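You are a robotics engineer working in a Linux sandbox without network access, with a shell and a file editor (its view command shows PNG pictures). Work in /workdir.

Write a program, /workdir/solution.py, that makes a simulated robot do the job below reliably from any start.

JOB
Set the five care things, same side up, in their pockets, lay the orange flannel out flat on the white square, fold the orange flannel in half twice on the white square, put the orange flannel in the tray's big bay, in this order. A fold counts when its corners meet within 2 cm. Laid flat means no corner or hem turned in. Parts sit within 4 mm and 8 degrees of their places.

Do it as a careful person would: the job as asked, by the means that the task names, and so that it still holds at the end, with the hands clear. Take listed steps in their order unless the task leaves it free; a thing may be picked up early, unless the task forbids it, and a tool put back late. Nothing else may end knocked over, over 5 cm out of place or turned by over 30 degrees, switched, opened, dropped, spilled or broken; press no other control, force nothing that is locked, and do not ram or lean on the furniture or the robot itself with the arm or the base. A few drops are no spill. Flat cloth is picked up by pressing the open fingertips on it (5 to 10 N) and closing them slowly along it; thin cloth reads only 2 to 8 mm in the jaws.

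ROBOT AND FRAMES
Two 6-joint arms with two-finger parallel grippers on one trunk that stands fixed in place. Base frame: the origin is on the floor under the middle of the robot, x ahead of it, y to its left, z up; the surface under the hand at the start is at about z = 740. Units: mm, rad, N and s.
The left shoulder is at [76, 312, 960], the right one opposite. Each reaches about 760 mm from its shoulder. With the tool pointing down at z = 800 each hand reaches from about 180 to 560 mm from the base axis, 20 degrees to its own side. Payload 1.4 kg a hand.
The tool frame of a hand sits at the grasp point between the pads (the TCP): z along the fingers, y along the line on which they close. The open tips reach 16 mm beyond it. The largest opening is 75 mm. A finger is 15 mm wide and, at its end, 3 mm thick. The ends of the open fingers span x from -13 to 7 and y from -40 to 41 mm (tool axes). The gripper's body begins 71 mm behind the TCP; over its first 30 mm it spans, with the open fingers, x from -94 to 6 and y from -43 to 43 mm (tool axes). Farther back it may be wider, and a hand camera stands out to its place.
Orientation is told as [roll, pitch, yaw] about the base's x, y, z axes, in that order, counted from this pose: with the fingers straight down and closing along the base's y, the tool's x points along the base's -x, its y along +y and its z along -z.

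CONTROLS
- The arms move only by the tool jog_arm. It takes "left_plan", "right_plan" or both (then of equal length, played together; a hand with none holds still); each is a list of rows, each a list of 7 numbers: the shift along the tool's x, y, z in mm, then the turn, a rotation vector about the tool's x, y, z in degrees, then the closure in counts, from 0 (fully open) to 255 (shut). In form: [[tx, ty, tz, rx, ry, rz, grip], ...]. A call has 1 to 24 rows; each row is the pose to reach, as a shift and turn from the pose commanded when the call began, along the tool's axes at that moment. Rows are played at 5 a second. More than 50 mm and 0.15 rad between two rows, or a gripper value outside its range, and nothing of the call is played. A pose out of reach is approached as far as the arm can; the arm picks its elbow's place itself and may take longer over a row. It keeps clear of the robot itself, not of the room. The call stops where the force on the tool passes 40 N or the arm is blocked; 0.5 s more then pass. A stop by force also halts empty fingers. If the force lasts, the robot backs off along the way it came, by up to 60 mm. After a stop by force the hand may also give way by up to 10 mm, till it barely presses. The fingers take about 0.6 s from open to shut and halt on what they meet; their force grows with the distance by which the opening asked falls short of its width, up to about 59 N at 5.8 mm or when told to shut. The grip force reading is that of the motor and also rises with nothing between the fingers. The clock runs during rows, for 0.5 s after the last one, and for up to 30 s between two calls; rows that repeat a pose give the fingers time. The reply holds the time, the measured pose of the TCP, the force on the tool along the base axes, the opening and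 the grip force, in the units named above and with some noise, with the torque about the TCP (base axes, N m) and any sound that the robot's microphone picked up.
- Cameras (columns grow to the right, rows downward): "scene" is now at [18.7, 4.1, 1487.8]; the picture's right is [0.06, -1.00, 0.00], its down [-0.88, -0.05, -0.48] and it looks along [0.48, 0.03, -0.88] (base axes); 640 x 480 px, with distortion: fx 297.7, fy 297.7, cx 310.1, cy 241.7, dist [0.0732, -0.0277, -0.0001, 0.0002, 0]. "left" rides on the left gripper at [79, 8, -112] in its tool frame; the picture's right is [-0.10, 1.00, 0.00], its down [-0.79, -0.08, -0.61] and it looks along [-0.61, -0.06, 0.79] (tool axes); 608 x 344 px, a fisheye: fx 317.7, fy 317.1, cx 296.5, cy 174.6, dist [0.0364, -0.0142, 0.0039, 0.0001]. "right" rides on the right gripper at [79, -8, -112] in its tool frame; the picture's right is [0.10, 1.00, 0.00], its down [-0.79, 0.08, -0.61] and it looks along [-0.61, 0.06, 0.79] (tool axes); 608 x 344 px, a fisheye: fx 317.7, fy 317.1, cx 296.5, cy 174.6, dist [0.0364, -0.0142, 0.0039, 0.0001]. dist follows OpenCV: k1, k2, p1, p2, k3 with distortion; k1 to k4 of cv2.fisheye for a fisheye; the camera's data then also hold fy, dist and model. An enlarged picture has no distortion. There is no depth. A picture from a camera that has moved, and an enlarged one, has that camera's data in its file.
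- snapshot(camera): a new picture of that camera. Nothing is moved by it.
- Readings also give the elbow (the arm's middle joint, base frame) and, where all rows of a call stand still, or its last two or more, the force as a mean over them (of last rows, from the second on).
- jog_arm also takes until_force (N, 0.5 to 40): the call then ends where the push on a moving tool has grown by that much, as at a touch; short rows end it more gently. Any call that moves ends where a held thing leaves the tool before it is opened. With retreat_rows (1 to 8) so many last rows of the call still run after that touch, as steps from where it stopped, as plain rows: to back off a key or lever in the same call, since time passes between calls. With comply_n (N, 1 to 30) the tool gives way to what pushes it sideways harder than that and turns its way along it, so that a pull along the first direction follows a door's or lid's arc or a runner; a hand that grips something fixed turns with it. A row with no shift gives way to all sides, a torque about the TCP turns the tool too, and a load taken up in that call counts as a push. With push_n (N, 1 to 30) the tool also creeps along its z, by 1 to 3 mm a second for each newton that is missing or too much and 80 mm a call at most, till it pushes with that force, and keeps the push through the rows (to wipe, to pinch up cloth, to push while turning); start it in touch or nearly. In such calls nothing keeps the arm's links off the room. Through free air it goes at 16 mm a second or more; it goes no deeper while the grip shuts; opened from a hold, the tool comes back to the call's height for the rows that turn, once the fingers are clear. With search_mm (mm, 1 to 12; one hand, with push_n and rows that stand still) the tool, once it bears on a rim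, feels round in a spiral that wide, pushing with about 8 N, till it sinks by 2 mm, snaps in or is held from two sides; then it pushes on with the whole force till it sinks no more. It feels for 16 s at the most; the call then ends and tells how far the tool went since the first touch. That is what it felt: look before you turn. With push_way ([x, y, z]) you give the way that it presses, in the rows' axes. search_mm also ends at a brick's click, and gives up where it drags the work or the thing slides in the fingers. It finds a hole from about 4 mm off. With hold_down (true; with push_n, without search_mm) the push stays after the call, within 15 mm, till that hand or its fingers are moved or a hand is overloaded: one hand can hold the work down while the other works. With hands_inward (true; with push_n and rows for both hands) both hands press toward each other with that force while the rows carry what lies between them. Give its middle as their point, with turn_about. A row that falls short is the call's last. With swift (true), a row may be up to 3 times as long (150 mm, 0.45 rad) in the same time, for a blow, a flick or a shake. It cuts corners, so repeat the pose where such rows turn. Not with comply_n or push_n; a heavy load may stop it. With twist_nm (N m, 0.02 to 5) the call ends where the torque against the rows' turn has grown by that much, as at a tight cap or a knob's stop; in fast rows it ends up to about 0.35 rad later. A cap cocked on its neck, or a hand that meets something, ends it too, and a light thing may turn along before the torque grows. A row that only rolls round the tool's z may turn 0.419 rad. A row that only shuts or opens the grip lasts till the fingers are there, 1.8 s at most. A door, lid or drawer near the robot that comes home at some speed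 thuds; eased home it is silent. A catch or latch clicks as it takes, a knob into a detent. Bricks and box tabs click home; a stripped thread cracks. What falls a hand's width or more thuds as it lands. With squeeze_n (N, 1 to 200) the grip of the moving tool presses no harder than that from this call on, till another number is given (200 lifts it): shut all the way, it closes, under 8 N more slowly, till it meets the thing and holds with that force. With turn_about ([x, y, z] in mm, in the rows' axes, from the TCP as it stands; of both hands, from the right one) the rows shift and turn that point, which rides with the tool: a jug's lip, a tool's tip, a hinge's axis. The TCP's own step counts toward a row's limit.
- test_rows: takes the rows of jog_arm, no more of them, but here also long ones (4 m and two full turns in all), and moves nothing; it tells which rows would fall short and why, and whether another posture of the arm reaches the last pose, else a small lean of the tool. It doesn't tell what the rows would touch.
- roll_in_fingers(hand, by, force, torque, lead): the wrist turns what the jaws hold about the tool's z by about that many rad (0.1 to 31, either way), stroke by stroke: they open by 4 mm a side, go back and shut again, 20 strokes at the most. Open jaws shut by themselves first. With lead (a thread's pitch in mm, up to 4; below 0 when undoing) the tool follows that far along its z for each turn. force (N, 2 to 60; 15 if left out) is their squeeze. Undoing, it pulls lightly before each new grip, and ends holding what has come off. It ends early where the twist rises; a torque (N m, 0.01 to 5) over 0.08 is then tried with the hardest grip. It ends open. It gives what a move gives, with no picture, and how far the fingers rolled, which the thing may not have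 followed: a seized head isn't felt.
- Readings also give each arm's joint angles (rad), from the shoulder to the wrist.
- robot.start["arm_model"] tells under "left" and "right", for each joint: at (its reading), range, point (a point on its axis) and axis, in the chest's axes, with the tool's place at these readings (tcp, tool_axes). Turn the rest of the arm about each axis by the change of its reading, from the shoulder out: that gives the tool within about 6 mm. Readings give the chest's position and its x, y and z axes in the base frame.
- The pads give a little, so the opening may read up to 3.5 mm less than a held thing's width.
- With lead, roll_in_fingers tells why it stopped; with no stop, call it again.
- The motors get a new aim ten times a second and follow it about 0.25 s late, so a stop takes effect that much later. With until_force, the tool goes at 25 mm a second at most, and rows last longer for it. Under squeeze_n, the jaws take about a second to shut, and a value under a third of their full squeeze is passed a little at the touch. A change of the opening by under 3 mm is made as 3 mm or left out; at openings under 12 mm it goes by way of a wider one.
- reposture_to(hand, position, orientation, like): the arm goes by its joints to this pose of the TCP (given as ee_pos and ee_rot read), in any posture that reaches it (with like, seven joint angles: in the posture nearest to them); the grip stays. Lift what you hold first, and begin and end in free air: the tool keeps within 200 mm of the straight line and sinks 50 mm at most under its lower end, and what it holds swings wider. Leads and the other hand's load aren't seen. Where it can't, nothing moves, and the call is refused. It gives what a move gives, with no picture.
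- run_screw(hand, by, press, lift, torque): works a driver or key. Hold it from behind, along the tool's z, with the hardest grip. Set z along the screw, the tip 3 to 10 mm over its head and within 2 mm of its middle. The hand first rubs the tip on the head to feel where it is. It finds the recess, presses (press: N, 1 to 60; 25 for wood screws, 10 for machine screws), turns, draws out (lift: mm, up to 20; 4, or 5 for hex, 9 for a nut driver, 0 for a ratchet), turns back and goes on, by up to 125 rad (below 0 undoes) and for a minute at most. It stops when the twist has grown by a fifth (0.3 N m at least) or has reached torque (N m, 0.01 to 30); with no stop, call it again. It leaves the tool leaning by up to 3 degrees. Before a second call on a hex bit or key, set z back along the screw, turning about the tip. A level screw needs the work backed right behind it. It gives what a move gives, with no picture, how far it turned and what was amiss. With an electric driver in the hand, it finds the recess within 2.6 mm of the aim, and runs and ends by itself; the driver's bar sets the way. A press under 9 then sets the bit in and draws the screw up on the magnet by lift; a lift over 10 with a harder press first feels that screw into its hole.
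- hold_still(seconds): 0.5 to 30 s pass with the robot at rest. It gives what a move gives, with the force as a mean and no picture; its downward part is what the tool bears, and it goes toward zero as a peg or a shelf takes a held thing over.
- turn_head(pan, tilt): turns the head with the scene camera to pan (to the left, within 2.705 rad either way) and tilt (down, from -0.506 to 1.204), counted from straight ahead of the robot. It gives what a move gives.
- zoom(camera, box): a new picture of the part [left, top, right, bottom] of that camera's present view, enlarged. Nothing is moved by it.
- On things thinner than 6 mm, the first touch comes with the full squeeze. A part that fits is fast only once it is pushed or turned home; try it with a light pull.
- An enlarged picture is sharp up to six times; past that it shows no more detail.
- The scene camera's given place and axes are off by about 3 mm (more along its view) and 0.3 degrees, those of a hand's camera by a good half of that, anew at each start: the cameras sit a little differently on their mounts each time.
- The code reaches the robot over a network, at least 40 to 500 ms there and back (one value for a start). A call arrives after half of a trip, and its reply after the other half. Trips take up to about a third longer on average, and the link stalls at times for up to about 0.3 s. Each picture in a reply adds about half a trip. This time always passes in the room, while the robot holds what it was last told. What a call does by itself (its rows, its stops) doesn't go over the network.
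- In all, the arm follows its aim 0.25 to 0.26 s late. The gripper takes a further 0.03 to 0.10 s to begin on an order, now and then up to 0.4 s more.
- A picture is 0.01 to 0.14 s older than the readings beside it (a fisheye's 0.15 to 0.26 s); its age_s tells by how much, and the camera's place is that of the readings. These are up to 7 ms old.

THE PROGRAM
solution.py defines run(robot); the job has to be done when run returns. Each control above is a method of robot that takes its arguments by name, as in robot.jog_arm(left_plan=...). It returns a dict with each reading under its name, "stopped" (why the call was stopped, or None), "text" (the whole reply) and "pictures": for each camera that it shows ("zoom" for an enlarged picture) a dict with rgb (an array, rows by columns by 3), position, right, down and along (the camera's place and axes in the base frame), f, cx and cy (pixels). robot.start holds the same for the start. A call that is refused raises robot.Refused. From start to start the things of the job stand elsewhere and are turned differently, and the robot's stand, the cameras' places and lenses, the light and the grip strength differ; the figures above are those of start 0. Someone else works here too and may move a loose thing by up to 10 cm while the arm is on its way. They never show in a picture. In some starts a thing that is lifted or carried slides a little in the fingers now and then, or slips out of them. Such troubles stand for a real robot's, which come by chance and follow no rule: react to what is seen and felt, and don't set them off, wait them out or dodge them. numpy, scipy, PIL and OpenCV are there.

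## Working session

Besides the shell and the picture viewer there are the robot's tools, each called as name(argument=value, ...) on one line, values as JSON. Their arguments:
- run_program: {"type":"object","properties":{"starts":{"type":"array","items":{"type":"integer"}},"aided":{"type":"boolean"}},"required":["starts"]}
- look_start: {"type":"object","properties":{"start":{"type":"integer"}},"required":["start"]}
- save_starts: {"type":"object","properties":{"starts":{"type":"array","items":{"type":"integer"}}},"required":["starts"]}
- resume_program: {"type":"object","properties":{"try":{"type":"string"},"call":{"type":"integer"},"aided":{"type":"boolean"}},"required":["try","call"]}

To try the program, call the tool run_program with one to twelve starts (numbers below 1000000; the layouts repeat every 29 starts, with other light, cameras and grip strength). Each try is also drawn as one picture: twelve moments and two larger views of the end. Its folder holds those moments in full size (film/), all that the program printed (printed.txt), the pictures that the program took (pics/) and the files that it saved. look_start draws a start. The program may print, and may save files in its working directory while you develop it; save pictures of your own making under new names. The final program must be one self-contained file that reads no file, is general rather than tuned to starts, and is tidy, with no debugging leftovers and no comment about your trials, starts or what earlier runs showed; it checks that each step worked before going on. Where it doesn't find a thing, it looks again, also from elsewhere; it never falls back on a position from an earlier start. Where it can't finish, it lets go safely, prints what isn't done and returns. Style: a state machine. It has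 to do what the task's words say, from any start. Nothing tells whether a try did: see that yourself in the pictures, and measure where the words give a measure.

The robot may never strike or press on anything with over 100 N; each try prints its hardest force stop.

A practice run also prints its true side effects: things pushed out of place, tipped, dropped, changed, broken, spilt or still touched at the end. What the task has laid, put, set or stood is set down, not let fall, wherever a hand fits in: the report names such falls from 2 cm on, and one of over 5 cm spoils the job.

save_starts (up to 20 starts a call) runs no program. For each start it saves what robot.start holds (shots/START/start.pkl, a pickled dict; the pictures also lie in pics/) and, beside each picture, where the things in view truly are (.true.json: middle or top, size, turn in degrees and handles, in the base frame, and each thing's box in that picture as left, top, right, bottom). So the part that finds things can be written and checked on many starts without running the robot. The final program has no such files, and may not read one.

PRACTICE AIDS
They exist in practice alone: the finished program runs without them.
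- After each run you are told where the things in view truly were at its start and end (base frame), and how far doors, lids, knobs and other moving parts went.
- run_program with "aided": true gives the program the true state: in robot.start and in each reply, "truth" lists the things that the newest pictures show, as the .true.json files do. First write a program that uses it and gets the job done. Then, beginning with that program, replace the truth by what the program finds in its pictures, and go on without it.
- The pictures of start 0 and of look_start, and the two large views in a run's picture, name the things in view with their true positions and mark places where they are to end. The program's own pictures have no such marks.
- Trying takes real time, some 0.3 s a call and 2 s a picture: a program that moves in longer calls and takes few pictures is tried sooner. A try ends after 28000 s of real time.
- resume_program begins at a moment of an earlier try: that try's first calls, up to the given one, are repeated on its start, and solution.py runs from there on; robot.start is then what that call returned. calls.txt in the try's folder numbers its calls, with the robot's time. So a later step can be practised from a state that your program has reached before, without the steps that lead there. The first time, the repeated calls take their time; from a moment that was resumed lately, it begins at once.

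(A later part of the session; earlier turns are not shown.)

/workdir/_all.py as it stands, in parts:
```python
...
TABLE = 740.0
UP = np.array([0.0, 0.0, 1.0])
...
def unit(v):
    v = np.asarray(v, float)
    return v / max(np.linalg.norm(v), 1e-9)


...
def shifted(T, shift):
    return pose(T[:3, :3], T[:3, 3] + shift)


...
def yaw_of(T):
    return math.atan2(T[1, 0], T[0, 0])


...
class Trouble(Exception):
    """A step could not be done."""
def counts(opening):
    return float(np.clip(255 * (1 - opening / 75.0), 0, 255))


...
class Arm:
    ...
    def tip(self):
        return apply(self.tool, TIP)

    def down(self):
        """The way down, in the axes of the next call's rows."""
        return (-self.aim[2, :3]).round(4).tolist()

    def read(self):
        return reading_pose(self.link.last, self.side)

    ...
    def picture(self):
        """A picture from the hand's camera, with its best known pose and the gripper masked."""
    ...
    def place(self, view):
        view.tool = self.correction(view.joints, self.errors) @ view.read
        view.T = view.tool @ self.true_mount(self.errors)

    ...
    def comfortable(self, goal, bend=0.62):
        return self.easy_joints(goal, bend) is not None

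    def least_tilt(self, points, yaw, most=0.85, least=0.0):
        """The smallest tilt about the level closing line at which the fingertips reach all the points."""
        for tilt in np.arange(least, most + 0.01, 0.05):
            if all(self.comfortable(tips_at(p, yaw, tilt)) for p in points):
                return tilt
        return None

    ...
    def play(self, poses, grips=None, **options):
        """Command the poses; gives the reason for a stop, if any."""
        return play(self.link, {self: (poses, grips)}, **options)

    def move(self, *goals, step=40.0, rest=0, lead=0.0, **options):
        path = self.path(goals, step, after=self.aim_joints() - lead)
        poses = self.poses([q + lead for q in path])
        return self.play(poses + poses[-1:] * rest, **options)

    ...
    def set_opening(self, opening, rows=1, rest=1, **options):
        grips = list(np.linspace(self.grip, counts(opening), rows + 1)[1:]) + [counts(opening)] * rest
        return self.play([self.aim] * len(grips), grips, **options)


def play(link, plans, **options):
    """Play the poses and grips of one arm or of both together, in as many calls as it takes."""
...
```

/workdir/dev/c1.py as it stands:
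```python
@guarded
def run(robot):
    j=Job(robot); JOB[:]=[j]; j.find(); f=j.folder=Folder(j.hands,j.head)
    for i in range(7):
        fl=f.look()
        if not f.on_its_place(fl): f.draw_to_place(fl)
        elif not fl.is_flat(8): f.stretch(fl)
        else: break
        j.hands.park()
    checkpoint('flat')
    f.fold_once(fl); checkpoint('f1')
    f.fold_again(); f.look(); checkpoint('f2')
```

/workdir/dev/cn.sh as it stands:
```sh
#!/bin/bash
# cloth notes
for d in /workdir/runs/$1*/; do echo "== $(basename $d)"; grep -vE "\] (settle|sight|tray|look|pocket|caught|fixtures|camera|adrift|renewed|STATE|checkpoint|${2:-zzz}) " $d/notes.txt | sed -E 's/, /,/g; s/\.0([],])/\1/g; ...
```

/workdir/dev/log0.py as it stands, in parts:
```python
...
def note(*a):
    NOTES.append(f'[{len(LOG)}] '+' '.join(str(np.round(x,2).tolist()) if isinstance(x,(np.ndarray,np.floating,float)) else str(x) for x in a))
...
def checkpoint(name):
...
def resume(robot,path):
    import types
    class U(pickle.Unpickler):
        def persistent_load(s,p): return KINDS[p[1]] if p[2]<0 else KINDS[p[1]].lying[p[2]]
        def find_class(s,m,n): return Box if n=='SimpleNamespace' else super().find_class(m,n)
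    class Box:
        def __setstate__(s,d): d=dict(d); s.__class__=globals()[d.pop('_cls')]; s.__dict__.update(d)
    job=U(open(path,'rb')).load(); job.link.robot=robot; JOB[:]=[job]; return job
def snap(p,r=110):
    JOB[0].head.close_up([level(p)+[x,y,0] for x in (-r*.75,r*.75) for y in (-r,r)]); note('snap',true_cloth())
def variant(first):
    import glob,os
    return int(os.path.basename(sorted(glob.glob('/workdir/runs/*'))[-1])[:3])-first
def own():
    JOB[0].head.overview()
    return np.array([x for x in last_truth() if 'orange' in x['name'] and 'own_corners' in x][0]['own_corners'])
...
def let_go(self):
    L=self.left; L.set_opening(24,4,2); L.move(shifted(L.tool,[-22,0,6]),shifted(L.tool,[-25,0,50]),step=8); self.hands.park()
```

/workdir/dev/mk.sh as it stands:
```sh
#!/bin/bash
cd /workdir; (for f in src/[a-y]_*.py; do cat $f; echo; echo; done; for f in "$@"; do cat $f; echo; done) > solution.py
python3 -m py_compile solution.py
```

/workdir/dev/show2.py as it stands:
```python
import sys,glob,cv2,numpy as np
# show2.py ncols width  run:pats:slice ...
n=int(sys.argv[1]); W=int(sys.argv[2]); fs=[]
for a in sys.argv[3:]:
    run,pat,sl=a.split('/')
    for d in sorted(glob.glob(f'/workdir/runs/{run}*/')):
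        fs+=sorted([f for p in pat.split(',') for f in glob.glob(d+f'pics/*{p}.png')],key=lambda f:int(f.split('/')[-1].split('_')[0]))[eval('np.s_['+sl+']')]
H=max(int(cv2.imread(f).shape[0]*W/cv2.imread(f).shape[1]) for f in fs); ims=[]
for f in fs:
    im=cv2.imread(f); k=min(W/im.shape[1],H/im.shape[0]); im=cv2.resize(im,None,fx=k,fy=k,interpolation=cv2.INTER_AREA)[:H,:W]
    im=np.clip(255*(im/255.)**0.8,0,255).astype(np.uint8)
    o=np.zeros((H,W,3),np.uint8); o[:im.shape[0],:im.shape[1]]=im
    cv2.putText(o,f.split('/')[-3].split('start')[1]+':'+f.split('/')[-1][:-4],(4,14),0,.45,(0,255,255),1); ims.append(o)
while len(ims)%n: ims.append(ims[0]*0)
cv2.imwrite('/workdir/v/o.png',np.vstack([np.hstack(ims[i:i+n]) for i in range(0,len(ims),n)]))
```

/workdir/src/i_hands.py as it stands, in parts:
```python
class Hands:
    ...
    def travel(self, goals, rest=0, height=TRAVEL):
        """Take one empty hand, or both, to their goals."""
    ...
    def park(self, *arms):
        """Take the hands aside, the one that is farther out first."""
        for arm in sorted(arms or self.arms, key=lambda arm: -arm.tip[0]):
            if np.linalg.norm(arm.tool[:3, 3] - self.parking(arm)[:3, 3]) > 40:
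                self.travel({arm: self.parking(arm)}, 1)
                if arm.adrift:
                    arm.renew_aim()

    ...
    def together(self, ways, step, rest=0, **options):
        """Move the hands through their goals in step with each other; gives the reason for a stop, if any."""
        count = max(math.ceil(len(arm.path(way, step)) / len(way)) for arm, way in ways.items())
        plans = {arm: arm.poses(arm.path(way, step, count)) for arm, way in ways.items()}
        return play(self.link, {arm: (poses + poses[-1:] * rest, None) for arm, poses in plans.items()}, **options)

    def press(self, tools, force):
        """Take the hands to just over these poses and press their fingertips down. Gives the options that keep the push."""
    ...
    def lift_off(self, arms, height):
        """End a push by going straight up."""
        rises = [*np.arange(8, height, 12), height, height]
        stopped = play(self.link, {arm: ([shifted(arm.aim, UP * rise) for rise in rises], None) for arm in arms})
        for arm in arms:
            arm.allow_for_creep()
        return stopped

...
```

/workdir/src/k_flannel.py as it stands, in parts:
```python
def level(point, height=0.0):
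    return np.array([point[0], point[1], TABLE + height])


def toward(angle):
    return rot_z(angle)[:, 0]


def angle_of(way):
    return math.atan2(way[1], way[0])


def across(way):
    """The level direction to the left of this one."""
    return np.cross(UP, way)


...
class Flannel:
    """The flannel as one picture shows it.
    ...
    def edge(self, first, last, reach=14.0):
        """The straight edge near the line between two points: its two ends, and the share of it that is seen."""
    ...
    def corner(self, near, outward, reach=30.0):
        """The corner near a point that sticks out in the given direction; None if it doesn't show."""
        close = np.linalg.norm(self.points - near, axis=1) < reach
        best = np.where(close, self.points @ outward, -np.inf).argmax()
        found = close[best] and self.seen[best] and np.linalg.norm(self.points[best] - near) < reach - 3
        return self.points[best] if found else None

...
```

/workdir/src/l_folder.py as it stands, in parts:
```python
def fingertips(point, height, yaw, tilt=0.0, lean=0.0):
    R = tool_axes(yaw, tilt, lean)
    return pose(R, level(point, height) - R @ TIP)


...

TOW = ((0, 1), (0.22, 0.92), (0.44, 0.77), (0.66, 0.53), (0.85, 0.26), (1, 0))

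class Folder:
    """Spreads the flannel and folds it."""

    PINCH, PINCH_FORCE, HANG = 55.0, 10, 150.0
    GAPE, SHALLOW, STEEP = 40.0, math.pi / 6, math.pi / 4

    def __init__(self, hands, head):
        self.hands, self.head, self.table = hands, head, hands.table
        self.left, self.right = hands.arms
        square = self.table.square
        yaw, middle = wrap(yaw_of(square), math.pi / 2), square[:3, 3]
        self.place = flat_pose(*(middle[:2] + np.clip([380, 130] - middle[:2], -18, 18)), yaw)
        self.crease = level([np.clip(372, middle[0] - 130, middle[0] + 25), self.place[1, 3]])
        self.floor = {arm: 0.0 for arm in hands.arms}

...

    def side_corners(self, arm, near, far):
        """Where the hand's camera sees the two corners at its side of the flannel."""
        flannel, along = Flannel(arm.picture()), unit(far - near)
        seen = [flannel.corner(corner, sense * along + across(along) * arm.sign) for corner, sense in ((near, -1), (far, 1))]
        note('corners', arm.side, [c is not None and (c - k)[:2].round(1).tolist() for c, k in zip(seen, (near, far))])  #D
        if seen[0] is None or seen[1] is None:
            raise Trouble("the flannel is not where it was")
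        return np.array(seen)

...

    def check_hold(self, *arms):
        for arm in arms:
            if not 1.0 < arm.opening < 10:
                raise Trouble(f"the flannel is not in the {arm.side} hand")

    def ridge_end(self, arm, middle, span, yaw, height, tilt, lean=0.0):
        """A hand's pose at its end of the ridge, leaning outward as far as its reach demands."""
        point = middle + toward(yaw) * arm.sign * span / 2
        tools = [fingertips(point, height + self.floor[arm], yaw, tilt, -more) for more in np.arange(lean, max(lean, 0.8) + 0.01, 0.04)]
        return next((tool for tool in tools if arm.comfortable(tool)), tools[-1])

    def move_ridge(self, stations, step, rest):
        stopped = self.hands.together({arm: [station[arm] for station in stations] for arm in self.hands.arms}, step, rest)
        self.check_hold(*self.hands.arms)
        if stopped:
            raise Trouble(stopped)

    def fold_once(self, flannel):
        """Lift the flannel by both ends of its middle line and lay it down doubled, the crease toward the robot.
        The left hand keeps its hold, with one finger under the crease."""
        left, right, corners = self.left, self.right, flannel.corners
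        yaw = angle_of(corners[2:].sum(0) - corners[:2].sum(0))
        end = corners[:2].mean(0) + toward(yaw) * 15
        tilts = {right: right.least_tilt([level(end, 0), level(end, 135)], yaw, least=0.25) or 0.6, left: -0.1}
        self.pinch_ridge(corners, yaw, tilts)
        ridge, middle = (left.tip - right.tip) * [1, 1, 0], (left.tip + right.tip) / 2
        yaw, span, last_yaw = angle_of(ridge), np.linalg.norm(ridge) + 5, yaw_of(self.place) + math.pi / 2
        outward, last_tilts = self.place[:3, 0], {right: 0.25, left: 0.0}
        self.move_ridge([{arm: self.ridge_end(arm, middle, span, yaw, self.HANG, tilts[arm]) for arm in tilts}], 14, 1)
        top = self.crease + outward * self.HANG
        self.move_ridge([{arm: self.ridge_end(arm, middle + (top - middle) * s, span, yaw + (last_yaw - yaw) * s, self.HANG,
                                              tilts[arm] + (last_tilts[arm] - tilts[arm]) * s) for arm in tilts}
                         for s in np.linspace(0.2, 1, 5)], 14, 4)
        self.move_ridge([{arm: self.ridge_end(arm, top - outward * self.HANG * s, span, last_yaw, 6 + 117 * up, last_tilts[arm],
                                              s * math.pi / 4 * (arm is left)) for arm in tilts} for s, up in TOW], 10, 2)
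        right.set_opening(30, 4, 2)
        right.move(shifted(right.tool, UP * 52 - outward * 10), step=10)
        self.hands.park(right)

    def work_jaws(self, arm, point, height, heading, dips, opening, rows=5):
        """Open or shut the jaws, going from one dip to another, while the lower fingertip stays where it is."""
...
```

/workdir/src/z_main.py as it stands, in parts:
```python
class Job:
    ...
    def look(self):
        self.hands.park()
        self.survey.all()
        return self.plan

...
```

```bash
cd /workdir && dev/cn.sh 059 "zzz" 22 170 | sed -E 's/flannel \[\[[^T]*\]\] /fl /'; python3 dev/show2.py 5 320 059/zoom/:
```

```text
== 059_start4
[12] 16.7 None
[15] 6.5 None
[18] 3.1
[22] snap TRUE2 max 110 rel [-2,-1] [13,85] [9,108] at [482,65,741]
[22] 3.1
[24] snap TRUE2 max 24 rel [-5,0] [2,15] [-10,17] at [488,103,788]
[25] 3.1 [[487,100,789],[482,100,789],[491,119,806],[478,117,786]]
[25] Traceback (most recent call last):
  File "solution.py",line 2188,in run
    try: body(robot)
         ~~~~^^^^^^^
  File "solution.py",line 2375,in run
    L.move(fingertips(top,150,yaw),step=14,rest=4)
    ~~~~~~^^^^^^^^^^^^^^^^^^^^^^^^^^^^^^^^^^^^^^^^
  File "solution.py",line 708,in move
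    path = self.path(goals,step,after=self.aim_joints() - lead)
  File "solution.py",line 674,in path
    q1 = self.need_joints(goal)
  File "solution.py",line 715,in need_joints
    raise Trouble(f"the {self.side} hand does not reach {np.round(goal[:3,3])}")
<run_path>.Trouble: the left hand does not reach [415. -21. 906.]
```

View /workdir/v/o.png

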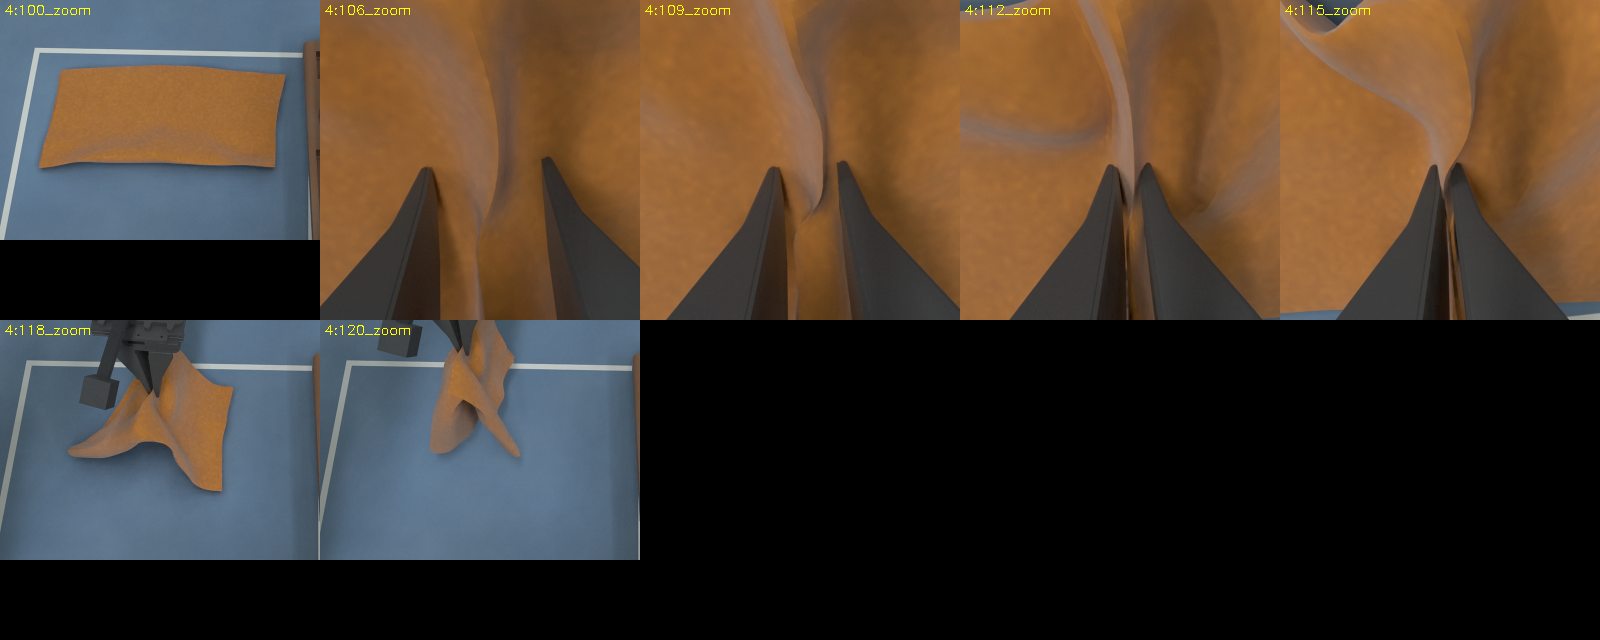

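```bash
cd /workdir && cat > dev/c2.py <<'E'
@guarded
def run(robot):
    j=resume(robot,'/workdir/runs/058_start4/ck_f1.pkl'); self=j.folder; L=self.left
    op,F,off=[(55,10,0),(70,10,-20),(70,14,15)][variant(60)]
    let_go(self); C=self.look().corners; u=unit(C[1]+C[2]-C[0]-C[3]); p=C.mean(0)+u*off; yaw=angle_of(u)
    L.grip=counts(op); self.hands.press({L:fingertips(p,0,yaw)},F)
    st=L.set_opening(0,18,2,squeeze_n=200); note(L.opening,st)
    self.hands.lift_off([L],25); note(L.opening)
    L.move(fingertips(p,150,yaw),step=10,rest=2); snap(level(p,60),140); note(L.opening,own()-L.tip)
    top=level([490,150]); yaw=-math.pi/2; v=toward(math.pi)
    L.move(fingertips(top,150,yaw),step=14,rest=4); snap(level(top,80),120)
    for part in (TOW[:3],TOW[3:]):
        L.move(*[fingertips(top+v*150*s,6+117*up,yaw,0,.5*s) for s,up in part],step=10,rest=2); snap(top+v*60,120)
    L.set_opening(30,4,2); L.move(shifted(L.tool,UP*52+v*10),step=10); self.hands.park(); self.look()
E
dev/mk.sh dev/log0.py src/z_main.py dev/c2.py
```

```text
(no output)
```

resume_program(try="058_start4", call=73, aided=true)

```text
start 4: the program ran to its end; ended at 212 s after 26 calls; force stops 0; side effects: none; picture: runs/060_start4/film.png
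truly, at the start (base frame, mm): wooden care tray middle [354.0, -139.0, 751.0], turned 3.0 degrees; small wax tin middle [333.0, 392.0, 753.0], turned 168.0 degrees; crepe eraser middle [528.0, -440.0, 754.0], turned -10.0 degrees; small wax tin middle [594.0, -219.0, 753.0], turned 47.0 degrees; cream jar middle [470.0, 468.0, 764.0], turned 61.0 degrees; welt brush middle [637.0, 397.0, 758.0], turned 140.0 degrees; orange flannel middle [491.0, 135.0, 749.0], its own corners [[398.0, 49.0, 741.0], [533.0, -20.0, 743.0], [588.0, 222.0, 741.0], [446.0, 286.0, 741.0]], 57% lying open; white square top [347.0, 130.0, 740.0], turned -90.0 degrees; tray's big bay top [288.0, -142.0, 745.0], turned 3.0 degrees
truly, at the end (base frame, mm): wooden care tray middle [354.0, -139.0, 751.0], turned 3.0 degrees; small wax tin middle [333.0, 392.0, 753.0], turned 168.0 degrees; crepe eraser middle [528.0, -440.0, 754.0], turned -10.0 degrees; small wax tin middle [594.0, -219.0, 753.0], turned 47.0 degrees; cream jar middle [470.0, 468.0, 764.0], turned 61.0 degrees; welt brush middle [637.0, 397.0, 758.0], turned 140.0 degrees; orange flannel middle [374.0, 141.0, 747.0], its own corners [[401.0, 64.0, 741.0], [388.0, 63.0, 741.0], [415.0, 68.0, 741.0], [430.0, 73.0, 741.0]], 29% lying open; white square top [347.0, 130.0, 740.0], turned -90.0 degrees; tray's big bay top [288.0, -142.0, 745.0], turned 3.0 degrees
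```

resume_program(try="058_start4", call=73, aided=true)

```text
start 4: the program ran to its end; ended at 212 s after 26 calls; force stops 0; side effects: none; picture: runs/061_start4/film.png
truly, at the start (base frame, mm): wooden care tray middle [354.0, -139.0, 751.0], turned 3.0 degrees; small wax tin middle [333.0, 392.0, 753.0], turned 168.0 degrees; crepe eraser middle [528.0, -440.0, 754.0], turned -10.0 degrees; small wax tin middle [594.0, -219.0, 753.0], turned 47.0 degrees; cream jar middle [470.0, 468.0, 764.0], turned 61.0 degrees; welt brush middle [637.0, 397.0, 758.0], turned 140.0 degrees; orange flannel middle [491.0, 135.0, 749.0], its own corners [[398.0, 49.0, 741.0], [533.0, -20.0, 743.0], [588.0, 222.0, 741.0], [446.0, 286.0, 741.0]], 57% lying open; white square top [347.0, 130.0, 740.0], turned -90.0 degrees; tray's big bay top [288.0, -142.0, 745.0], turned 3.0 degrees
truly, at the end (base frame, mm): wooden care tray middle [354.0, -139.0, 751.0], turned 3.0 degrees; small wax tin middle [333.0, 392.0, 753.0], turned 168.0 degrees; crepe eraser middle [528.0, -440.0, 754.0], turned -10.0 degrees; small wax tin middle [594.0, -219.0, 753.0], turned 47.0 degrees; cream jar middle [470.0, 468.0, 764.0], turned 61.0 degrees; welt brush middle [637.0, 397.0, 758.0], turned 140.0 degrees; orange flannel middle [368.0, 137.0, 749.0], its own corners [[419.0, 70.0, 741.0], [408.0, 70.0, 741.0], [428.0, 75.0, 741.0], [430.0, 81.0, 741.0]], 27% lying open; white square top [347.0, 130.0, 740.0], turned -90.0 degrees; tray's big bay top [288.0, -142.0, 745.0], turned 3.0 degrees
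```

```bash
cd /workdir && dev/cn.sh "06[01]" "snap|pressed" 22 170 | sed -E 's/flannel \[\[[^T]*\]\] /fl /'; python3 dev/show2.py 5 320 06[01]/zoom/1:
```

```text
== 060_start4
[6] fl [141,-3,128,-1,87,67] 170 TRUE1 gaps [1,-5] [1,-4] at [[479,3,741],[480,260,741]]
[9] 2.4 None
[10] 2.4
[13] 2.4 [[95,-18,-77.9],[96,-20,-71.9],[84,-4,-73.9],[80,-2,-90.9]]
[26] fl [122,131,123,124,164,191] 122 TRUE2 max 43 rel [-13,-1] [14,4] [29,9] at [401,64,741]
== 061_start4
[6] fl [141,-3,128,-1,87,67] 170 TRUE1 gaps [1,-5] [1,-4] at [[479,3,741],[480,260,741]]
[9] 30.3 STOP 
[10] 4.1
[13] 4.1 [[81.1,-14.77,-96.48],[88.1,-18.77,-91.48],[72.1,4.23,-90.48],[71.1,3.23,-95.48]]
[26] fl [125,123,135,128,165,197] 120 TRUE2 max 25 rel [-11,0] [9,5] [11,11] at [419,70,741]
```

View /workdir/v/o.png

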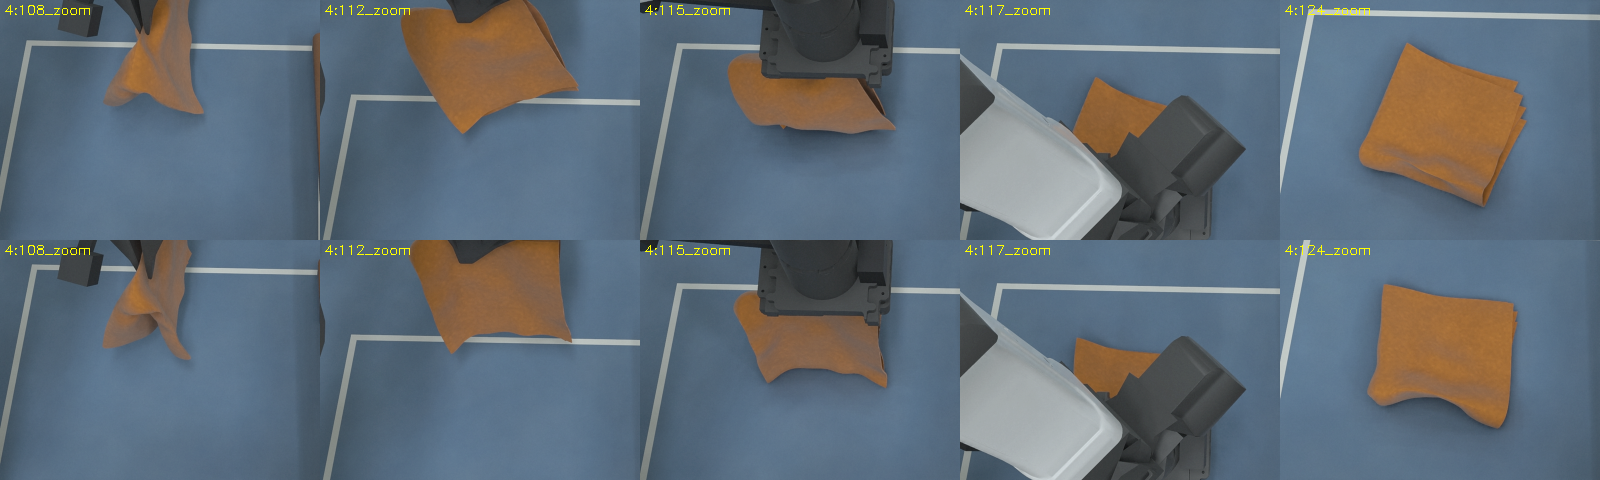

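```bash
cd /workdir && cp src/l_folder.py dev/zip_folder.py && python3 - <<'E'
s=open('src/l_folder.py').read()
a=s.index('    def side_corners(')
s=s[:a]+'''    def check_hold(self, *arms):
        for arm in arms:
            if not 1.0 < arm.opening < 12:
                raise Trouble(f"the flannel is not in the {arm.side} hand")

    def pinch(self, tools):
        """Press the open fingertips on the flannel at these poses, close them together and lift a little."""
        for arm, tool in tools.items():
            self.hands.press({arm: tool}, self.PINCH_FORCE)
            self.floor[arm] = arm.tip[2] - TABLE
        for _ in range(4):
            rows = 1 + int(max(arm.opening for arm in tools) / 3.8)
            grips = {arm: [*np.linspace(counts(arm.opening), 255, rows + 1)[1:], 255, 255] for arm in tools}
            stopped = play(self.hands.link, {arm: ([arm.aim] * (rows + 2), grips[arm]) for arm in tools}, squeeze_n=200)
            note('pinched', *[arm.opening for arm in tools], stopped)  #D
            if not stopped:
                break
            for arm in tools:
                arm.play([arm.aim] * 4, [counts(arm.opening)] * 4, push_n=self.PINCH_FORCE, push_way=arm.down())
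        self.hands.lift_off(tools, 25)
        self.check_hold(*tools)

    def holding(self, arm, point, height, yaw, tilt, lean=0.0):
        """A hand's pose on the ridge. It leans to the right of its heading, by more if its reach demands that."""
        tools = [fingertips(point, height + self.floor[arm], yaw, tilt, -more) for more in lean + np.arange(0, 0.6, 0.04)]
        return next((tool for tool in tools if arm.comfortable(tool)), tools[0])

    def carry(self, stations, step, rest):
        stopped = self.hands.together({arm: [station[arm] for station in stations] for arm in stations[0]}, step, rest)
        self.check_hold(*stations[0])
        if stopped:
            raise Trouble(stopped)

    def double(self, tilts, yaw, crease, last_yaw):
        """Lift the pinched ridge till the halves hang together, and tow them down so that it becomes a crease at
        the given place. tilts: each hand's at the first and at the last; the hands head along the ridge."""
        tips = np.array([level(arm.tip) for arm in tilts])
        middle, span, trailing = tips.mean(0), np.linalg.norm(tips[0] - tips[-1]) * 1.025, -across(toward(last_yaw))
        top = crease + trailing * TOW[0][0]

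        def station(point, height, share, lean):
            heading = yaw + (last_yaw - yaw) * share
            return {arm: self.holding(arm, point + toward(heading) * arm.sign * span / 2, height, heading,
                                      first + (last - first) * share, lean) for arm, (first, last) in tilts.items()}

        self.carry([station(middle, self.HANG, 0, 0)], 14, 1)
        note('hang', (own() - [0, 0, list(tilts)[0].tip[2]])[:, 2].round(), *[arm.opening for arm in tilts])  #D
        self.carry([station(middle + (top - middle) * s, self.HANG, s, 0.25 * s) for s in np.linspace(0.2, 1, 5)], 14, 4)
        self.carry([station(crease + trailing * run, height, 1, 0.55 - 0.3 * run / TOW[0][0]) for run, height in TOW], 10, 2)
        play(self.hands.link, {arm: ([arm.aim] * 6, [counts(gap) for gap in (8, 15, 22, 30, 30, 30)]) for arm in tilts})
        self.hands.together({arm: [shifted(arm.tool, UP * 52 - trailing * 20)] for arm in tilts}, 10)
        self.hands.park()

    def side_corners(self, arm, near, far):
        """Where the hand's camera sees the two corners at its side of the flannel."""
        flannel, along = Flannel(arm.picture()), unit(far - near)
        seen = [flannel.corner(corner, sense * along + across(along) * arm.sign) for corner, sense in ((near, -1), (far, 1))]
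        note('corners', arm.side, [c is not None and (c - k)[:2].round(1).tolist() for c, k in zip(seen, (near, far))])  #D
        if seen[0] is None or seen[1] is None:
            raise Trouble("the flannel is not where it was")
        return np.array(seen)

    def fold_once(self, flannel):
        """Lift the flannel by both ends of its middle line and lay it down doubled, the crease toward the robot."""
        left, right, corners = self.left, self.right, flannel.corners
        yaw = angle_of(corners[2:].sum(0) - corners[:2].sum(0))
        sides = {right: corners[[0, 1]], left: corners[[3, 2]]}
        insets = {right: toward(yaw) * 15, left: toward(yaw) * -19}
        end = sides[right].mean(0) + insets[right]
        tilts = {right: (right.least_tilt([end, level(end, 135)], yaw, least=0.25) or 0.6, 0.25), left: (-0.1, 0.0)}

        def tools(height):
            return {arm: fingertips(sides[arm].mean(0) + insets[arm], height, yaw, tilts[arm][0]) for arm in sides}

        left.grip = right.grip = counts(55)
        self.hands.travel(tools(55), 4)
        sides = {arm: self.side_corners(arm, *sides[arm]) for arm in sides}
        self.pinch(tools(0))
        for arm, (near, far) in sides.items():
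            way = unit(far - near)
            near, far = self.side_corners(arm, near + way * 24, far - way * 24)
            note('uneven', (near + far - 2 * arm.tip) @ way, arm.opening)  #D
        self.double(tilts, angle_of(left.tip - right.tip), self.crease, yaw_of(self.place) + math.pi / 2)

    def strip_ends(self, flannel, corners):
        """The doubled flannel's corners, from the edges of its two ends near the given ones."""
        right, left = flannel.edge(corners[0], corners[1]), flannel.edge(corners[3], corners[2])
        note('ends', np.array([*right[:2], *left[1::-1]])[:, 1] - corners[:, 1], right[2], left[2])  #D
        if min(right[2], left[2]) < 0.4:
            raise Trouble("the flannel is not where it was")
        return np.array([right[0], right[1], left[1], left[0]])

    def fold_again(self, flannel, gape=70, off=-18, side=0):
        """Lift the doubled flannel by its middle and lay it down doubled again."""
        arm, corners = self.left, flannel.corners
        yaw = angle_of(corners[2:].sum(0) - corners[:2].sum(0)) - math.pi / 2
        arm.grip = counts(gape)
        self.hands.travel({arm: fingertips(corners.mean(0), 110, yaw)}, 4)
        corners = self.strip_ends(Flannel(arm.picture(), 2.0), corners)
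        yaw = angle_of(corners[2:].sum(0) - corners[:2].sum(0)) - math.pi / 2
        self.pinch({arm: fingertips(corners.mean(0) + toward(yaw) * off + across(toward(yaw)) * side, 0, yaw)})
        self.double({arm: (0.0, 0.0)}, yaw, self.crease - self.place[:3, 1] * 15, yaw_of(self.place) + math.pi / 2)
'''
s=s.replace("TOW = ((0, 1), (0.22, 0.92), (0.44, 0.77), (0.66, 0.53), (0.85, 0.26), (1, 0))","TOW = ((175, 122), (145, 105), (118, 93), (90, 78), (60, 57), (30, 32), (0, 6))")
s=s.replace("    PINCH, PINCH_FORCE, HANG = 55.0, 10, 150.0\n    GAPE, SHALLOW, STEEP = 40.0, math.pi / 6, math.pi / 4\n","    PINCH_FORCE, HANG = 10, 145.0\n")
s=s.replace("np.clip(372, middle[0] - 130, middle[0] + 25)","np.clip(330, middle[0] - 120, middle[0])")
open('src/l_folder.py','w').write(s)
s=open('dev/c1.py').read()
s=s.replace("f.fold_once(fl); checkpoint('f1')\n    f.fold_again(); f.look()","f.fold_once(fl); fl=f.look(); checkpoint('f1')\n    f.fold_again(fl); f.look()")
open('dev/c1.py','w').write(s)
E
cat > dev/cs.sh <<'E'
#!/bin/bash
/workdir/dev/cn.sh "$1" "pressed|drawn|corners|spread|${2:-zzz}" ${3:-22} 170 | sed -E 's/flannel \[\[[^T]*\]\] /fl /; s/ at \[.*//; s/TRUE \[.*//; s/ None$//' | grep -v "fl \[10" | cut -d' ' -f2- | tr '\n' '|' | sed -E 's/\|([0-9]+_start)/\n\1/g'; echo
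E
chmod +x dev/cs.sh; dev/mk.sh dev/log0.py src/z_main.py dev/c1.py
```

```text
(no output)
```

run_program(starts=[14,13,16,4,6,15], aided=true)

```text
start 14: the program ran to its end; ended at 261 s after 114 calls; force stops 0; side effects: flannel is still touched; picture: runs/062_start14/film.png
truly, at the start (base frame, mm): wooden care tray middle [465.0, -184.0, 751.0], turned 180.0 degrees; small wax tin middle [496.0, 286.0, 753.0], turned 173.0 degrees; crepe eraser middle [540.0, -567.0, 754.0], turned -115.0 degrees; small wax tin middle [405.0, -391.0, 753.0], turned 5.0 degrees; cream jar middle [384.0, 425.0, 764.0], turned -116.0 degrees; welt brush middle [524.0, 384.0, 758.0], turned 103.0 degrees; orange flannel middle [491.0, 85.0, 749.0], its own corners [[398.0, -1.0, 741.0], [533.0, -70.0, 743.0], [588.0, 172.0, 741.0], [446.0, 236.0, 741.0]], 57% lying open; white square top [347.0, 80.0, 740.0], turned -90.0 degrees; tray's big bay top [531.0, -184.0, 745.0], turned 180.0 degrees
truly, at the end (base frame, mm): wooden care tray middle [465.0, -184.0, 751.0], turned 180.0 degrees; small wax tin middle [496.0, 286.0, 753.0], turned 173.0 degrees; crepe eraser middle [540.0, -567.0, 754.0], turned -115.0 degrees; small wax tin middle [405.0, -391.0, 753.0], turned 5.0 degrees; cream jar middle [384.0, 425.0, 764.0], turned -116.0 degrees; welt brush middle [524.0, 384.0, 758.0], turned 103.0 degrees; orange flannel middle [501.0, 98.0, 847.0], its own corners [[505.0, 138.0, 761.0], [500.0, 158.0, 784.0], [494.0, 136.0, 789.0], [500.0, 119.0, 766.0]], 10% lying open; white square top [347.0, 80.0, 740.0], turned -90.0 degrees; tray's big bay top [531.0, -184.0, 745.0], turned 180.0 degrees
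EXC

start 13: the program ran to its end; ended at 206 s after 90 calls; force stops 0; side effects: flannel is still touched; picture: runs/062_start13/film.png
truly, at the start (base frame, mm): wooden care tray middle [493.0, -165.0, 751.0], turned -156.0 degrees; small wax tin middle [672.0, 387.0, 753.0], turned 102.0 degrees; crepe eraser middle [744.0, -374.0, 754.0], turned 64.0 degrees; small wax tin middle [438.0, -421.0, 753.0], turned -173.0 degrees; cream jar middle [372.0, 411.0, 764.0], turned 15.0 degrees; welt brush middle [428.0, 522.0, 758.0], turned -73.0 degrees; orange flannel middle [541.0, 185.0, 749.0], its own corners [[448.0, 99.0, 741.0], [583.0, 30.0, 743.0], [638.0, 272.0, 741.0], [496.0, 336.0, 741.0]], 57% lying open; white square top [397.0, 180.0, 740.0], turned -90.0 degrees; tray's big bay top [554.0, -138.0, 745.0], turned -156.0 degrees
truly, at the end (base frame, mm): wooden care tray middle [493.0, -165.0, 751.0], turned -156.0 degrees; small wax tin middle [672.0, 387.0, 753.0], turned 102.0 degrees; crepe eraser middle [744.0, -374.0, 754.0], turned 64.0 degrees; small wax tin middle [438.0, -421.0, 753.0], turned -173.0 degrees; cream jar middle [372.0, 411.0, 764.0], turned 15.0 degrees; welt brush middle [428.0, 522.0, 758.0], turned -73.0 degrees; orange flannel middle [500.0, 171.0, 854.0], its own corners [[495.0, 233.0, 790.0], [497.0, 233.0, 797.0], [483.0, 244.0, 828.0], [484.0, 222.0, 795.0]], 10% lying open; white square top [397.0, 180.0, 740.0], turned -90.0 degrees; tray's big bay top [554.0, -138.0, 745.0], turned -156.0 degrees
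EXC

start 16: the program ran to its end; ended at 193 s after 88 calls; force stops 0; side effects: flannel is still touched; picture: runs/062_start16/film.png
truly, at the start (base frame, mm): wooden care tray middle [472.0, -304.0, 751.0], turned 179.0 degrees; small wax tin middle [686.0, 302.0, 753.0], turned 58.0 degrees; crepe eraser middle [498.0, -505.0, 754.0], turned -74.0 degrees; small wax tin middle [791.0, -205.0, 753.0], turned 15.0 degrees; cream jar middle [474.0, 386.0, 764.0], turned -41.0 degrees; welt brush middle [599.0, 476.0, 758.0], turned 63.0 degrees; orange flannel middle [550.0, 122.0, 749.0], its own corners [[471.0, 23.0, 741.0], [616.0, -24.0, 743.0], [632.0, 222.0, 741.0], [481.0, 264.0, 741.0]], 56% lying open; white square top [447.0, 130.0, 740.0], turned -90.0 degrees; tray's big bay top [538.0, -304.0, 745.0], turned 179.0 degrees
truly, at the end (base frame, mm): wooden care tray middle [472.0, -304.0, 751.0], turned 179.0 degrees; small wax tin middle [686.0, 302.0, 753.0], turned 58.0 degrees; crepe eraser middle [498.0, -505.0, 754.0], turned -74.0 degrees; small wax tin middle [791.0, -205.0, 753.0], turned 15.0 degrees; cream jar middle [474.0, 386.0, 764.0], turned -41.0 degrees; welt brush middle [599.0, 476.0, 758.0], turned 63.0 degrees; orange flannel middle [504.0, 127.0, 845.0], its own corners [[510.0, 170.0, 767.0], [506.0, 187.0, 783.0], [487.0, 175.0, 789.0], [499.0, 166.0, 771.0]], 9% lying open; white square top [447.0, 130.0, 740.0], turned -90.0 degrees; tray's big bay top [538.0, -304.0, 745.0], turned 179.0 degrees
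EXC

start 4: the program ran to its end; ended at 188 s after 89 calls; force stops 0; side effects: flannel is still touched; picture: runs/062_start4/film.png
truly, at the start (base frame, mm): wooden care tray middle [354.0, -139.0, 751.0], turned 3.0 degrees; small wax tin middle [333.0, 392.0, 753.0], turned 168.0 degrees; crepe eraser middle [528.0, -440.0, 754.0], turned -10.0 degrees; small wax tin middle [594.0, -219.0, 753.0], turned 47.0 degrees; cream jar middle [470.0, 468.0, 764.0], turned 61.0 degrees; welt brush middle [637.0, 397.0, 758.0], turned 140.0 degrees; orange flannel middle [491.0, 135.0, 749.0], its own corners [[398.0, 49.0, 741.0], [533.0, -20.0, 743.0], [588.0, 222.0, 741.0], [446.0, 286.0, 741.0]], 57% lying open; white square top [347.0, 130.0, 740.0], turned -90.0 degrees; tray's big bay top [288.0, -142.0, 745.0], turned 3.0 degrees
truly, at the end (base frame, mm): wooden care tray middle [354.0, -139.0, 751.0], turned 3.0 degrees; small wax tin middle [333.0, 392.0, 753.0], turned 168.0 degrees; crepe eraser middle [528.0, -440.0, 754.0], turned -10.0 degrees; small wax tin middle [594.0, -219.0, 753.0], turned 47.0 degrees; cream jar middle [470.0, 468.0, 764.0], turned 61.0 degrees; welt brush middle [637.0, 397.0, 758.0], turned 140.0 degrees; orange flannel middle [501.0, 132.0, 847.0], its own corners [[502.0, 186.0, 769.0], [501.0, 190.0, 789.0], [496.0, 175.0, 791.0], [500.0, 178.0, 774.0]], 11% lying open; white square top [347.0, 130.0, 740.0], turned -90.0 degrees; tray's big bay top [288.0, -142.0, 745.0], turned 3.0 degrees
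EXC

start 6: the program ran to its end; ended at 171 s after 82 calls; force stops 0; side effects: flannel is still touched; picture: runs/062_start6/film.png
truly, at the start (base frame, mm): wooden care tray middle [347.0, -151.0, 751.0], turned 83.0 degrees; small wax tin middle [298.0, 447.0, 753.0], turned -70.0 degrees; crepe eraser middle [304.0, -412.0, 754.0], turned 3.0 degrees; small wax tin middle [663.0, -275.0, 753.0], turned 16.0 degrees; cream jar middle [620.0, 274.0, 764.0], turned -89.0 degrees; welt brush middle [548.0, 495.0, 758.0], turned -154.0 degrees; orange flannel middle [491.0, 185.0, 749.0], its own corners [[398.0, 99.0, 741.0], [533.0, 30.0, 743.0], [588.0, 272.0, 741.0], [446.0, 336.0, 741.0]], 57% lying open; white square top [347.0, 180.0, 740.0], turned -90.0 degrees; tray's big bay top [339.0, -217.0, 745.0], turned 83.0 degrees
truly, at the end (base frame, mm): wooden care tray middle [347.0, -151.0, 751.0], turned 83.0 degrees; small wax tin middle [298.0, 447.0, 753.0], turned -70.0 degrees; crepe eraser middle [304.0, -412.0, 754.0], turned 3.0 degrees; small wax tin middle [663.0, -275.0, 753.0], turned 16.0 degrees; cream jar middle [620.0, 274.0, 764.0], turned -89.0 degrees; welt brush middle [548.0, 495.0, 758.0], turned -154.0 degrees; orange flannel middle [379.0, 170.0, 745.0], its own corners [[269.0, 38.0, 741.0], [488.0, 37.0, 742.0], [480.0, 297.0, 741.0], [268.0, 298.0, 742.0]], 86% lying open; white square top [347.0, 180.0, 740.0], turned -90.0 degrees
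EXC

start 15: the program ran to its end; ended at 208 s after 88 calls; force stops 0; side effects: flannel is still touched; picture: runs/062_start15/film.png
truly, at the start (base frame, mm): wooden care tray middle [622.0, -261.0, 751.0], turned 1.0 degrees; small wax tin middle [664.0, 293.0, 753.0], turned 147.0 degrees; crepe eraser middle [370.0, -285.0, 754.0], turned 175.0 degrees; small wax tin middle [589.0, -452.0, 753.0], turned -141.0 degrees; cream jar middle [394.0, 445.0, 764.0], turned 52.0 degrees; welt brush middle [529.0, 436.0, 758.0], turned -124.0 degrees; orange flannel middle [541.0, 135.0, 749.0], its own corners [[448.0, 49.0, 741.0], [583.0, -20.0, 743.0], [638.0, 222.0, 741.0], [496.0, 286.0, 741.0]], 57% lying open; white square top [397.0, 130.0, 740.0], turned -90.0 degrees; tray's big bay top [556.0, -262.0, 745.0], turned 1.0 degrees
truly, at the end (base frame, mm): wooden care tray middle [622.0, -261.0, 751.0], turned 1.0 degrees; small wax tin middle [664.0, 293.0, 753.0], turned 147.0 degrees; crepe eraser middle [370.0, -285.0, 754.0], turned 175.0 degrees; small wax tin middle [589.0, -452.0, 753.0], turned -141.0 degrees; cream jar middle [394.0, 445.0, 764.0], turned 52.0 degrees; welt brush middle [529.0, 436.0, 758.0], turned -124.0 degrees; orange flannel middle [500.0, 133.0, 853.0], its own corners [[499.0, 197.0, 790.0], [500.0, 198.0, 797.0], [489.0, 205.0, 819.0], [492.0, 190.0, 797.0]], 10% lying open; white square top [397.0, 130.0, 740.0], turned -90.0 degrees; tray's big bay top [556.0, -262.0, 745.0], turned 1.0 degrees
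EXC
```

```bash
cd /workdir && dev/cs.sh 062; python3 dev/show2.py 6 266 062/zoom/-2:
```

```text
062_start13| File "solution.py",line 2347,in run|   f.fold_again(fl); f.look(); checkpoint('f2')|   ~~~~~~~~~~~~^^^^| File "solution.py",line 2140,in fold_again|   self.double({arm: (0,0.0)},yaw,self.crease - self.place[:3,1] * 15,yaw_of(self.place) + math.pi / 2)|   ~~~~~~~~~~~^^^^^^^^^^^^^^^^^^^^^^^^^^^^^^^^^^^^^^^^^^^^^^^^^^^^^^^^^^^^^^^^^^^^^^^^^^^^^^^^^^^^^^^^^^^^^^^^| File "solution.py",line 2087,in double|   self.carry([station(crease + trailing * run,height,1,0.55 - 0.3 * run / TOW[0][0]) for run,height in TOW],10,2)|   ~~~~~~~~~~^^^^^^^^^^^^^^^^^^^^^^^^^^^^^^^^^^^^^^^^^^^^^^^^^^^^^^^^^^^^^^^^^^^^^^^^^^^^^^^^^^^^^^^^^^^^^^^^^^^^^^^^^^^| File "solution.py",line 2067,in carry|   stopped = self.hands.together({arm: [station[arm] for station in stations] for arm in stations[0]},step,rest)| File "solution.py",line 1526,in together|   count = max(math.ceil(len(arm.path(way,step)) / len(way)) for arm,way in ways.items())| File "solution.py",line 1526,in <genexpr>|   count = max(math.ceil(len(arm.path(way,step)) / len(way)) for arm,way in ways.items())|                             ~~~~~~~~^^^^^^^^^^^| File "solution.py",line 674,in path|   q1 = self.need_joints(goal)| File "solution.py",line 715,in need_joints|   raise Trouble(f"the {self.side} hand does not reach {np.round(goal[:3,3])}")|the left hand does not reach [322. 152. 759.]|
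062_start14| File "solution.py",line 2347,in run|   f.fold_again(fl); f.look(); checkpoint('f2')|   ~~~~~~~~~~~~^^^^| File "solution.py",line 2140,in fold_again|   self.double({arm: (0,0.0)},yaw,self.crease - self.place[:3,1] * 15,yaw_of(self.place) + math.pi / 2)|   ~~~~~~~~~~~^^^^^^^^^^^^^^^^^^^^^^^^^^^^^^^^^^^^^^^^^^^^^^^^^^^^^^^^^^^^^^^^^^^^^^^^^^^^^^^^^^^^^^^^^^^^^^^^| File "solution.py",line 2087,in double|   self.carry([station(crease + trailing * run,height,1,0.55 - 0.3 * run / TOW[0][0]) for run,height in TOW],10,2)|   ~~~~~~~~~~^^^^^^^^^^^^^^^^^^^^^^^^^^^^^^^^^^^^^^^^^^^^^^^^^^^^^^^^^^^^^^^^^^^^^^^^^^^^^^^^^^^^^^^^^^^^^^^^^^^^^^^^^^^| File "solution.py",line 2067,in carry|   stopped = self.hands.together({arm: [station[arm] for station in stations] for arm in stations[0]},step,rest)| File "solution.py",line 1526,in together|   count = max(math.ceil(len(arm.path(way,step)) / len(way)) for arm,way in ways.items())| File "solution.py",line 1526,in <genexpr>|   count = max(math.ceil(len(arm.path(way,step)) / len(way)) for arm,way in ways.items())|                             ~~~~~~~~^^^^^^^^^^^| File "solution.py",line 674,in path|   q1 = self.need_joints(goal)| File "solution.py",line 715,in need_joints|   raise Trouble(f"the {self.side} hand does not reach {np.round(goal[:3,3])}")|the left hand does not reach [414.  84. 828.]|
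062_start15| File "solution.py",line 2347,in run|   f.fold_again(fl); f.look(); checkpoint('f2')|   ~~~~~~~~~~~~^^^^| File "solution.py",line 2140,in fold_again|   self.double({arm: (0,0.0)},yaw,self.crease - self.place[:3,1] * 15,yaw_of(self.place) + math.pi / 2)|   ~~~~~~~~~~~^^^^^^^^^^^^^^^^^^^^^^^^^^^^^^^^^^^^^^^^^^^^^^^^^^^^^^^^^^^^^^^^^^^^^^^^^^^^^^^^^^^^^^^^^^^^^^^^| File "solution.py",line 2087,in double|   self.carry([station(crease + trailing * run,height,1,0.55 - 0.3 * run / TOW[0][0]) for run,height in TOW],10,2)|   ~~~~~~~~~~^^^^^^^^^^^^^^^^^^^^^^^^^^^^^^^^^^^^^^^^^^^^^^^^^^^^^^^^^^^^^^^^^^^^^^^^^^^^^^^^^^^^^^^^^^^^^^^^^^^^^^^^^^^| File "solution.py",line 2067,in carry|   stopped = self.hands.together({arm: [station[arm] for station in stations] for arm in stations[0]},step,rest)| File "solution.py",line 1526,in together|   count = max(math.ceil(len(arm.path(way,step)) / len(way)) for arm,way in ways.items())| File "solution.py",line 1526,in <genexpr>|   count = max(math.ceil(len(arm.path(way,step)) / len(way)) for arm,way in ways.items())|                             ~~~~~~~~^^^^^^^^^^^| File "solution.py",line 674,in path|   q1 = self.need_joints(goal)| File "solution.py",line 715,in need_joints|   raise Trouble(f"the {self.side} hand does not reach {np.round(goal[:3,3])}")|the left hand does not reach [352. 118. 781.]|
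062_start16| File "solution.py",line 2347,in run|   f.fold_again(fl); f.look(); checkpoint('f2')|   ~~~~~~~~~~~~^^^^| File "solution.py",line 2140,in fold_again|   self.double({arm: (0,0.0)},yaw,self.crease - self.place[:3,1] * 15,yaw_of(self.place) + math.pi / 2)|   ~~~~~~~~~~~^^^^^^^^^^^^^^^^^^^^^^^^^^^^^^^^^^^^^^^^^^^^^^^^^^^^^^^^^^^^^^^^^^^^^^^^^^^^^^^^^^^^^^^^^^^^^^^^| File "solution.py",line 2087,in double|   self.carry([station(crease + trailing * run,height,1,0.55 - 0.3 * run / TOW[0][0]) for run,height in TOW],10,2)|   ~~~~~~~~~~^^^^^^^^^^^^^^^^^^^^^^^^^^^^^^^^^^^^^^^^^^^^^^^^^^^^^^^^^^^^^^^^^^^^^^^^^^^^^^^^^^^^^^^^^^^^^^^^^^^^^^^^^^^| File "solution.py",line 2067,in carry|   stopped = self.hands.together({arm: [station[arm] for station in stations] for arm in stations[0]},step,rest)| File "solution.py",line 1526,in together|   count = max(math.ceil(len(arm.path(way,step)) / len(way)) for arm,way in ways.items())| File "solution.py",line 1526,in <genexpr>|   count = max(math.ceil(len(arm.path(way,step)) / len(way)) for arm,way in ways.items())|                             ~~~~~~~~^^^^^^^^^^^| File "solution.py",line 674,in path|   q1 = self.need_joints(goal)| File "solution.py",line 715,in need_joints|   raise Trouble(f"the {self.side} hand does not reach {np.round(goal[:3,3])}")|the left hand does not reach [352. 118. 785.]|
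062_start4| File "solution.py",line 2347,in run|   f.fold_again(fl); f.look(); checkpoint('f2')|   ~~~~~~~~~~~~^^^^| File "solution.py",line 2140,in fold_again|   self.double({arm: (0,0.0)},yaw,self.crease - self.place[:3,1] * 15,yaw_of(self.place) + math.pi / 2)|   ~~~~~~~~~~~^^^^^^^^^^^^^^^^^^^^^^^^^^^^^^^^^^^^^^^^^^^^^^^^^^^^^^^^^^^^^^^^^^^^^^^^^^^^^^^^^^^^^^^^^^^^^^^^| File "solution.py",line 2087,in double|   self.carry([station(crease + trailing * run,height,1,0.55 - 0.3 * run / TOW[0][0]) for run,height in TOW],10,2)|   ~~~~~~~~~~^^^^^^^^^^^^^^^^^^^^^^^^^^^^^^^^^^^^^^^^^^^^^^^^^^^^^^^^^^^^^^^^^^^^^^^^^^^^^^^^^^^^^^^^^^^^^^^^^^^^^^^^^^^| File "solution.py",line 2067,in carry|   stopped = self.hands.together({arm: [station[arm] for station in stations] for arm in stations[0]},step,rest)| File "solution.py",line 1526,in together|   count = max(math.ceil(len(arm.path(way,step)) / len(way)) for arm,way in ways.items())| File "solution.py",line 1526,in <genexpr>|   count = max(math.ceil(len(arm.path(way,step)) / len(way)) for arm,way in ways.items())|                             ~~~~~~~~^^^^^^^^^^^| File "solution.py",line 674,in path|   q1 = self.need_joints(goal)| File "solution.py",line 715,in need_joints|   raise Trouble(f"the {self.side} hand does not reach {np.round(goal[:3,3])}")|the left hand does not reach [352. 118. 784.]|
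062_start6|fl [-1,-1,3,6,9,-4] 249 |stretch [0,2] 8.62 0.5|fl [-2,-2,1,3,3,-4] 251 |pinched 13.3 13.3 STOP |pinched 6.1 5.4 STOP |pinched 2.0 2.0|Traceback (most recent call last):| File "solution.py",line 2161,in run|   try: body(robot)|        ~~~~^^^^^^^| File "solution.py",line 2346,in run|   f.fold_once(fl); fl=f.look(); checkpoint('f1')|   ~~~~~~~~~~~^^^^| File "solution.py",line 2119,in fold_once|   near,far = self.side_corners(arm,near + way * 24,far - way * 24)|               ~~~~~~~~~~~~~~~~~^^^^^^^^^^^^^^^^^^^^^^^^^^^^^^^^^^^^^^| File "solution.py",line 2098,in side_corners|   raise Trouble("the flannel is not where it was")|the flannel is not where it was||
```

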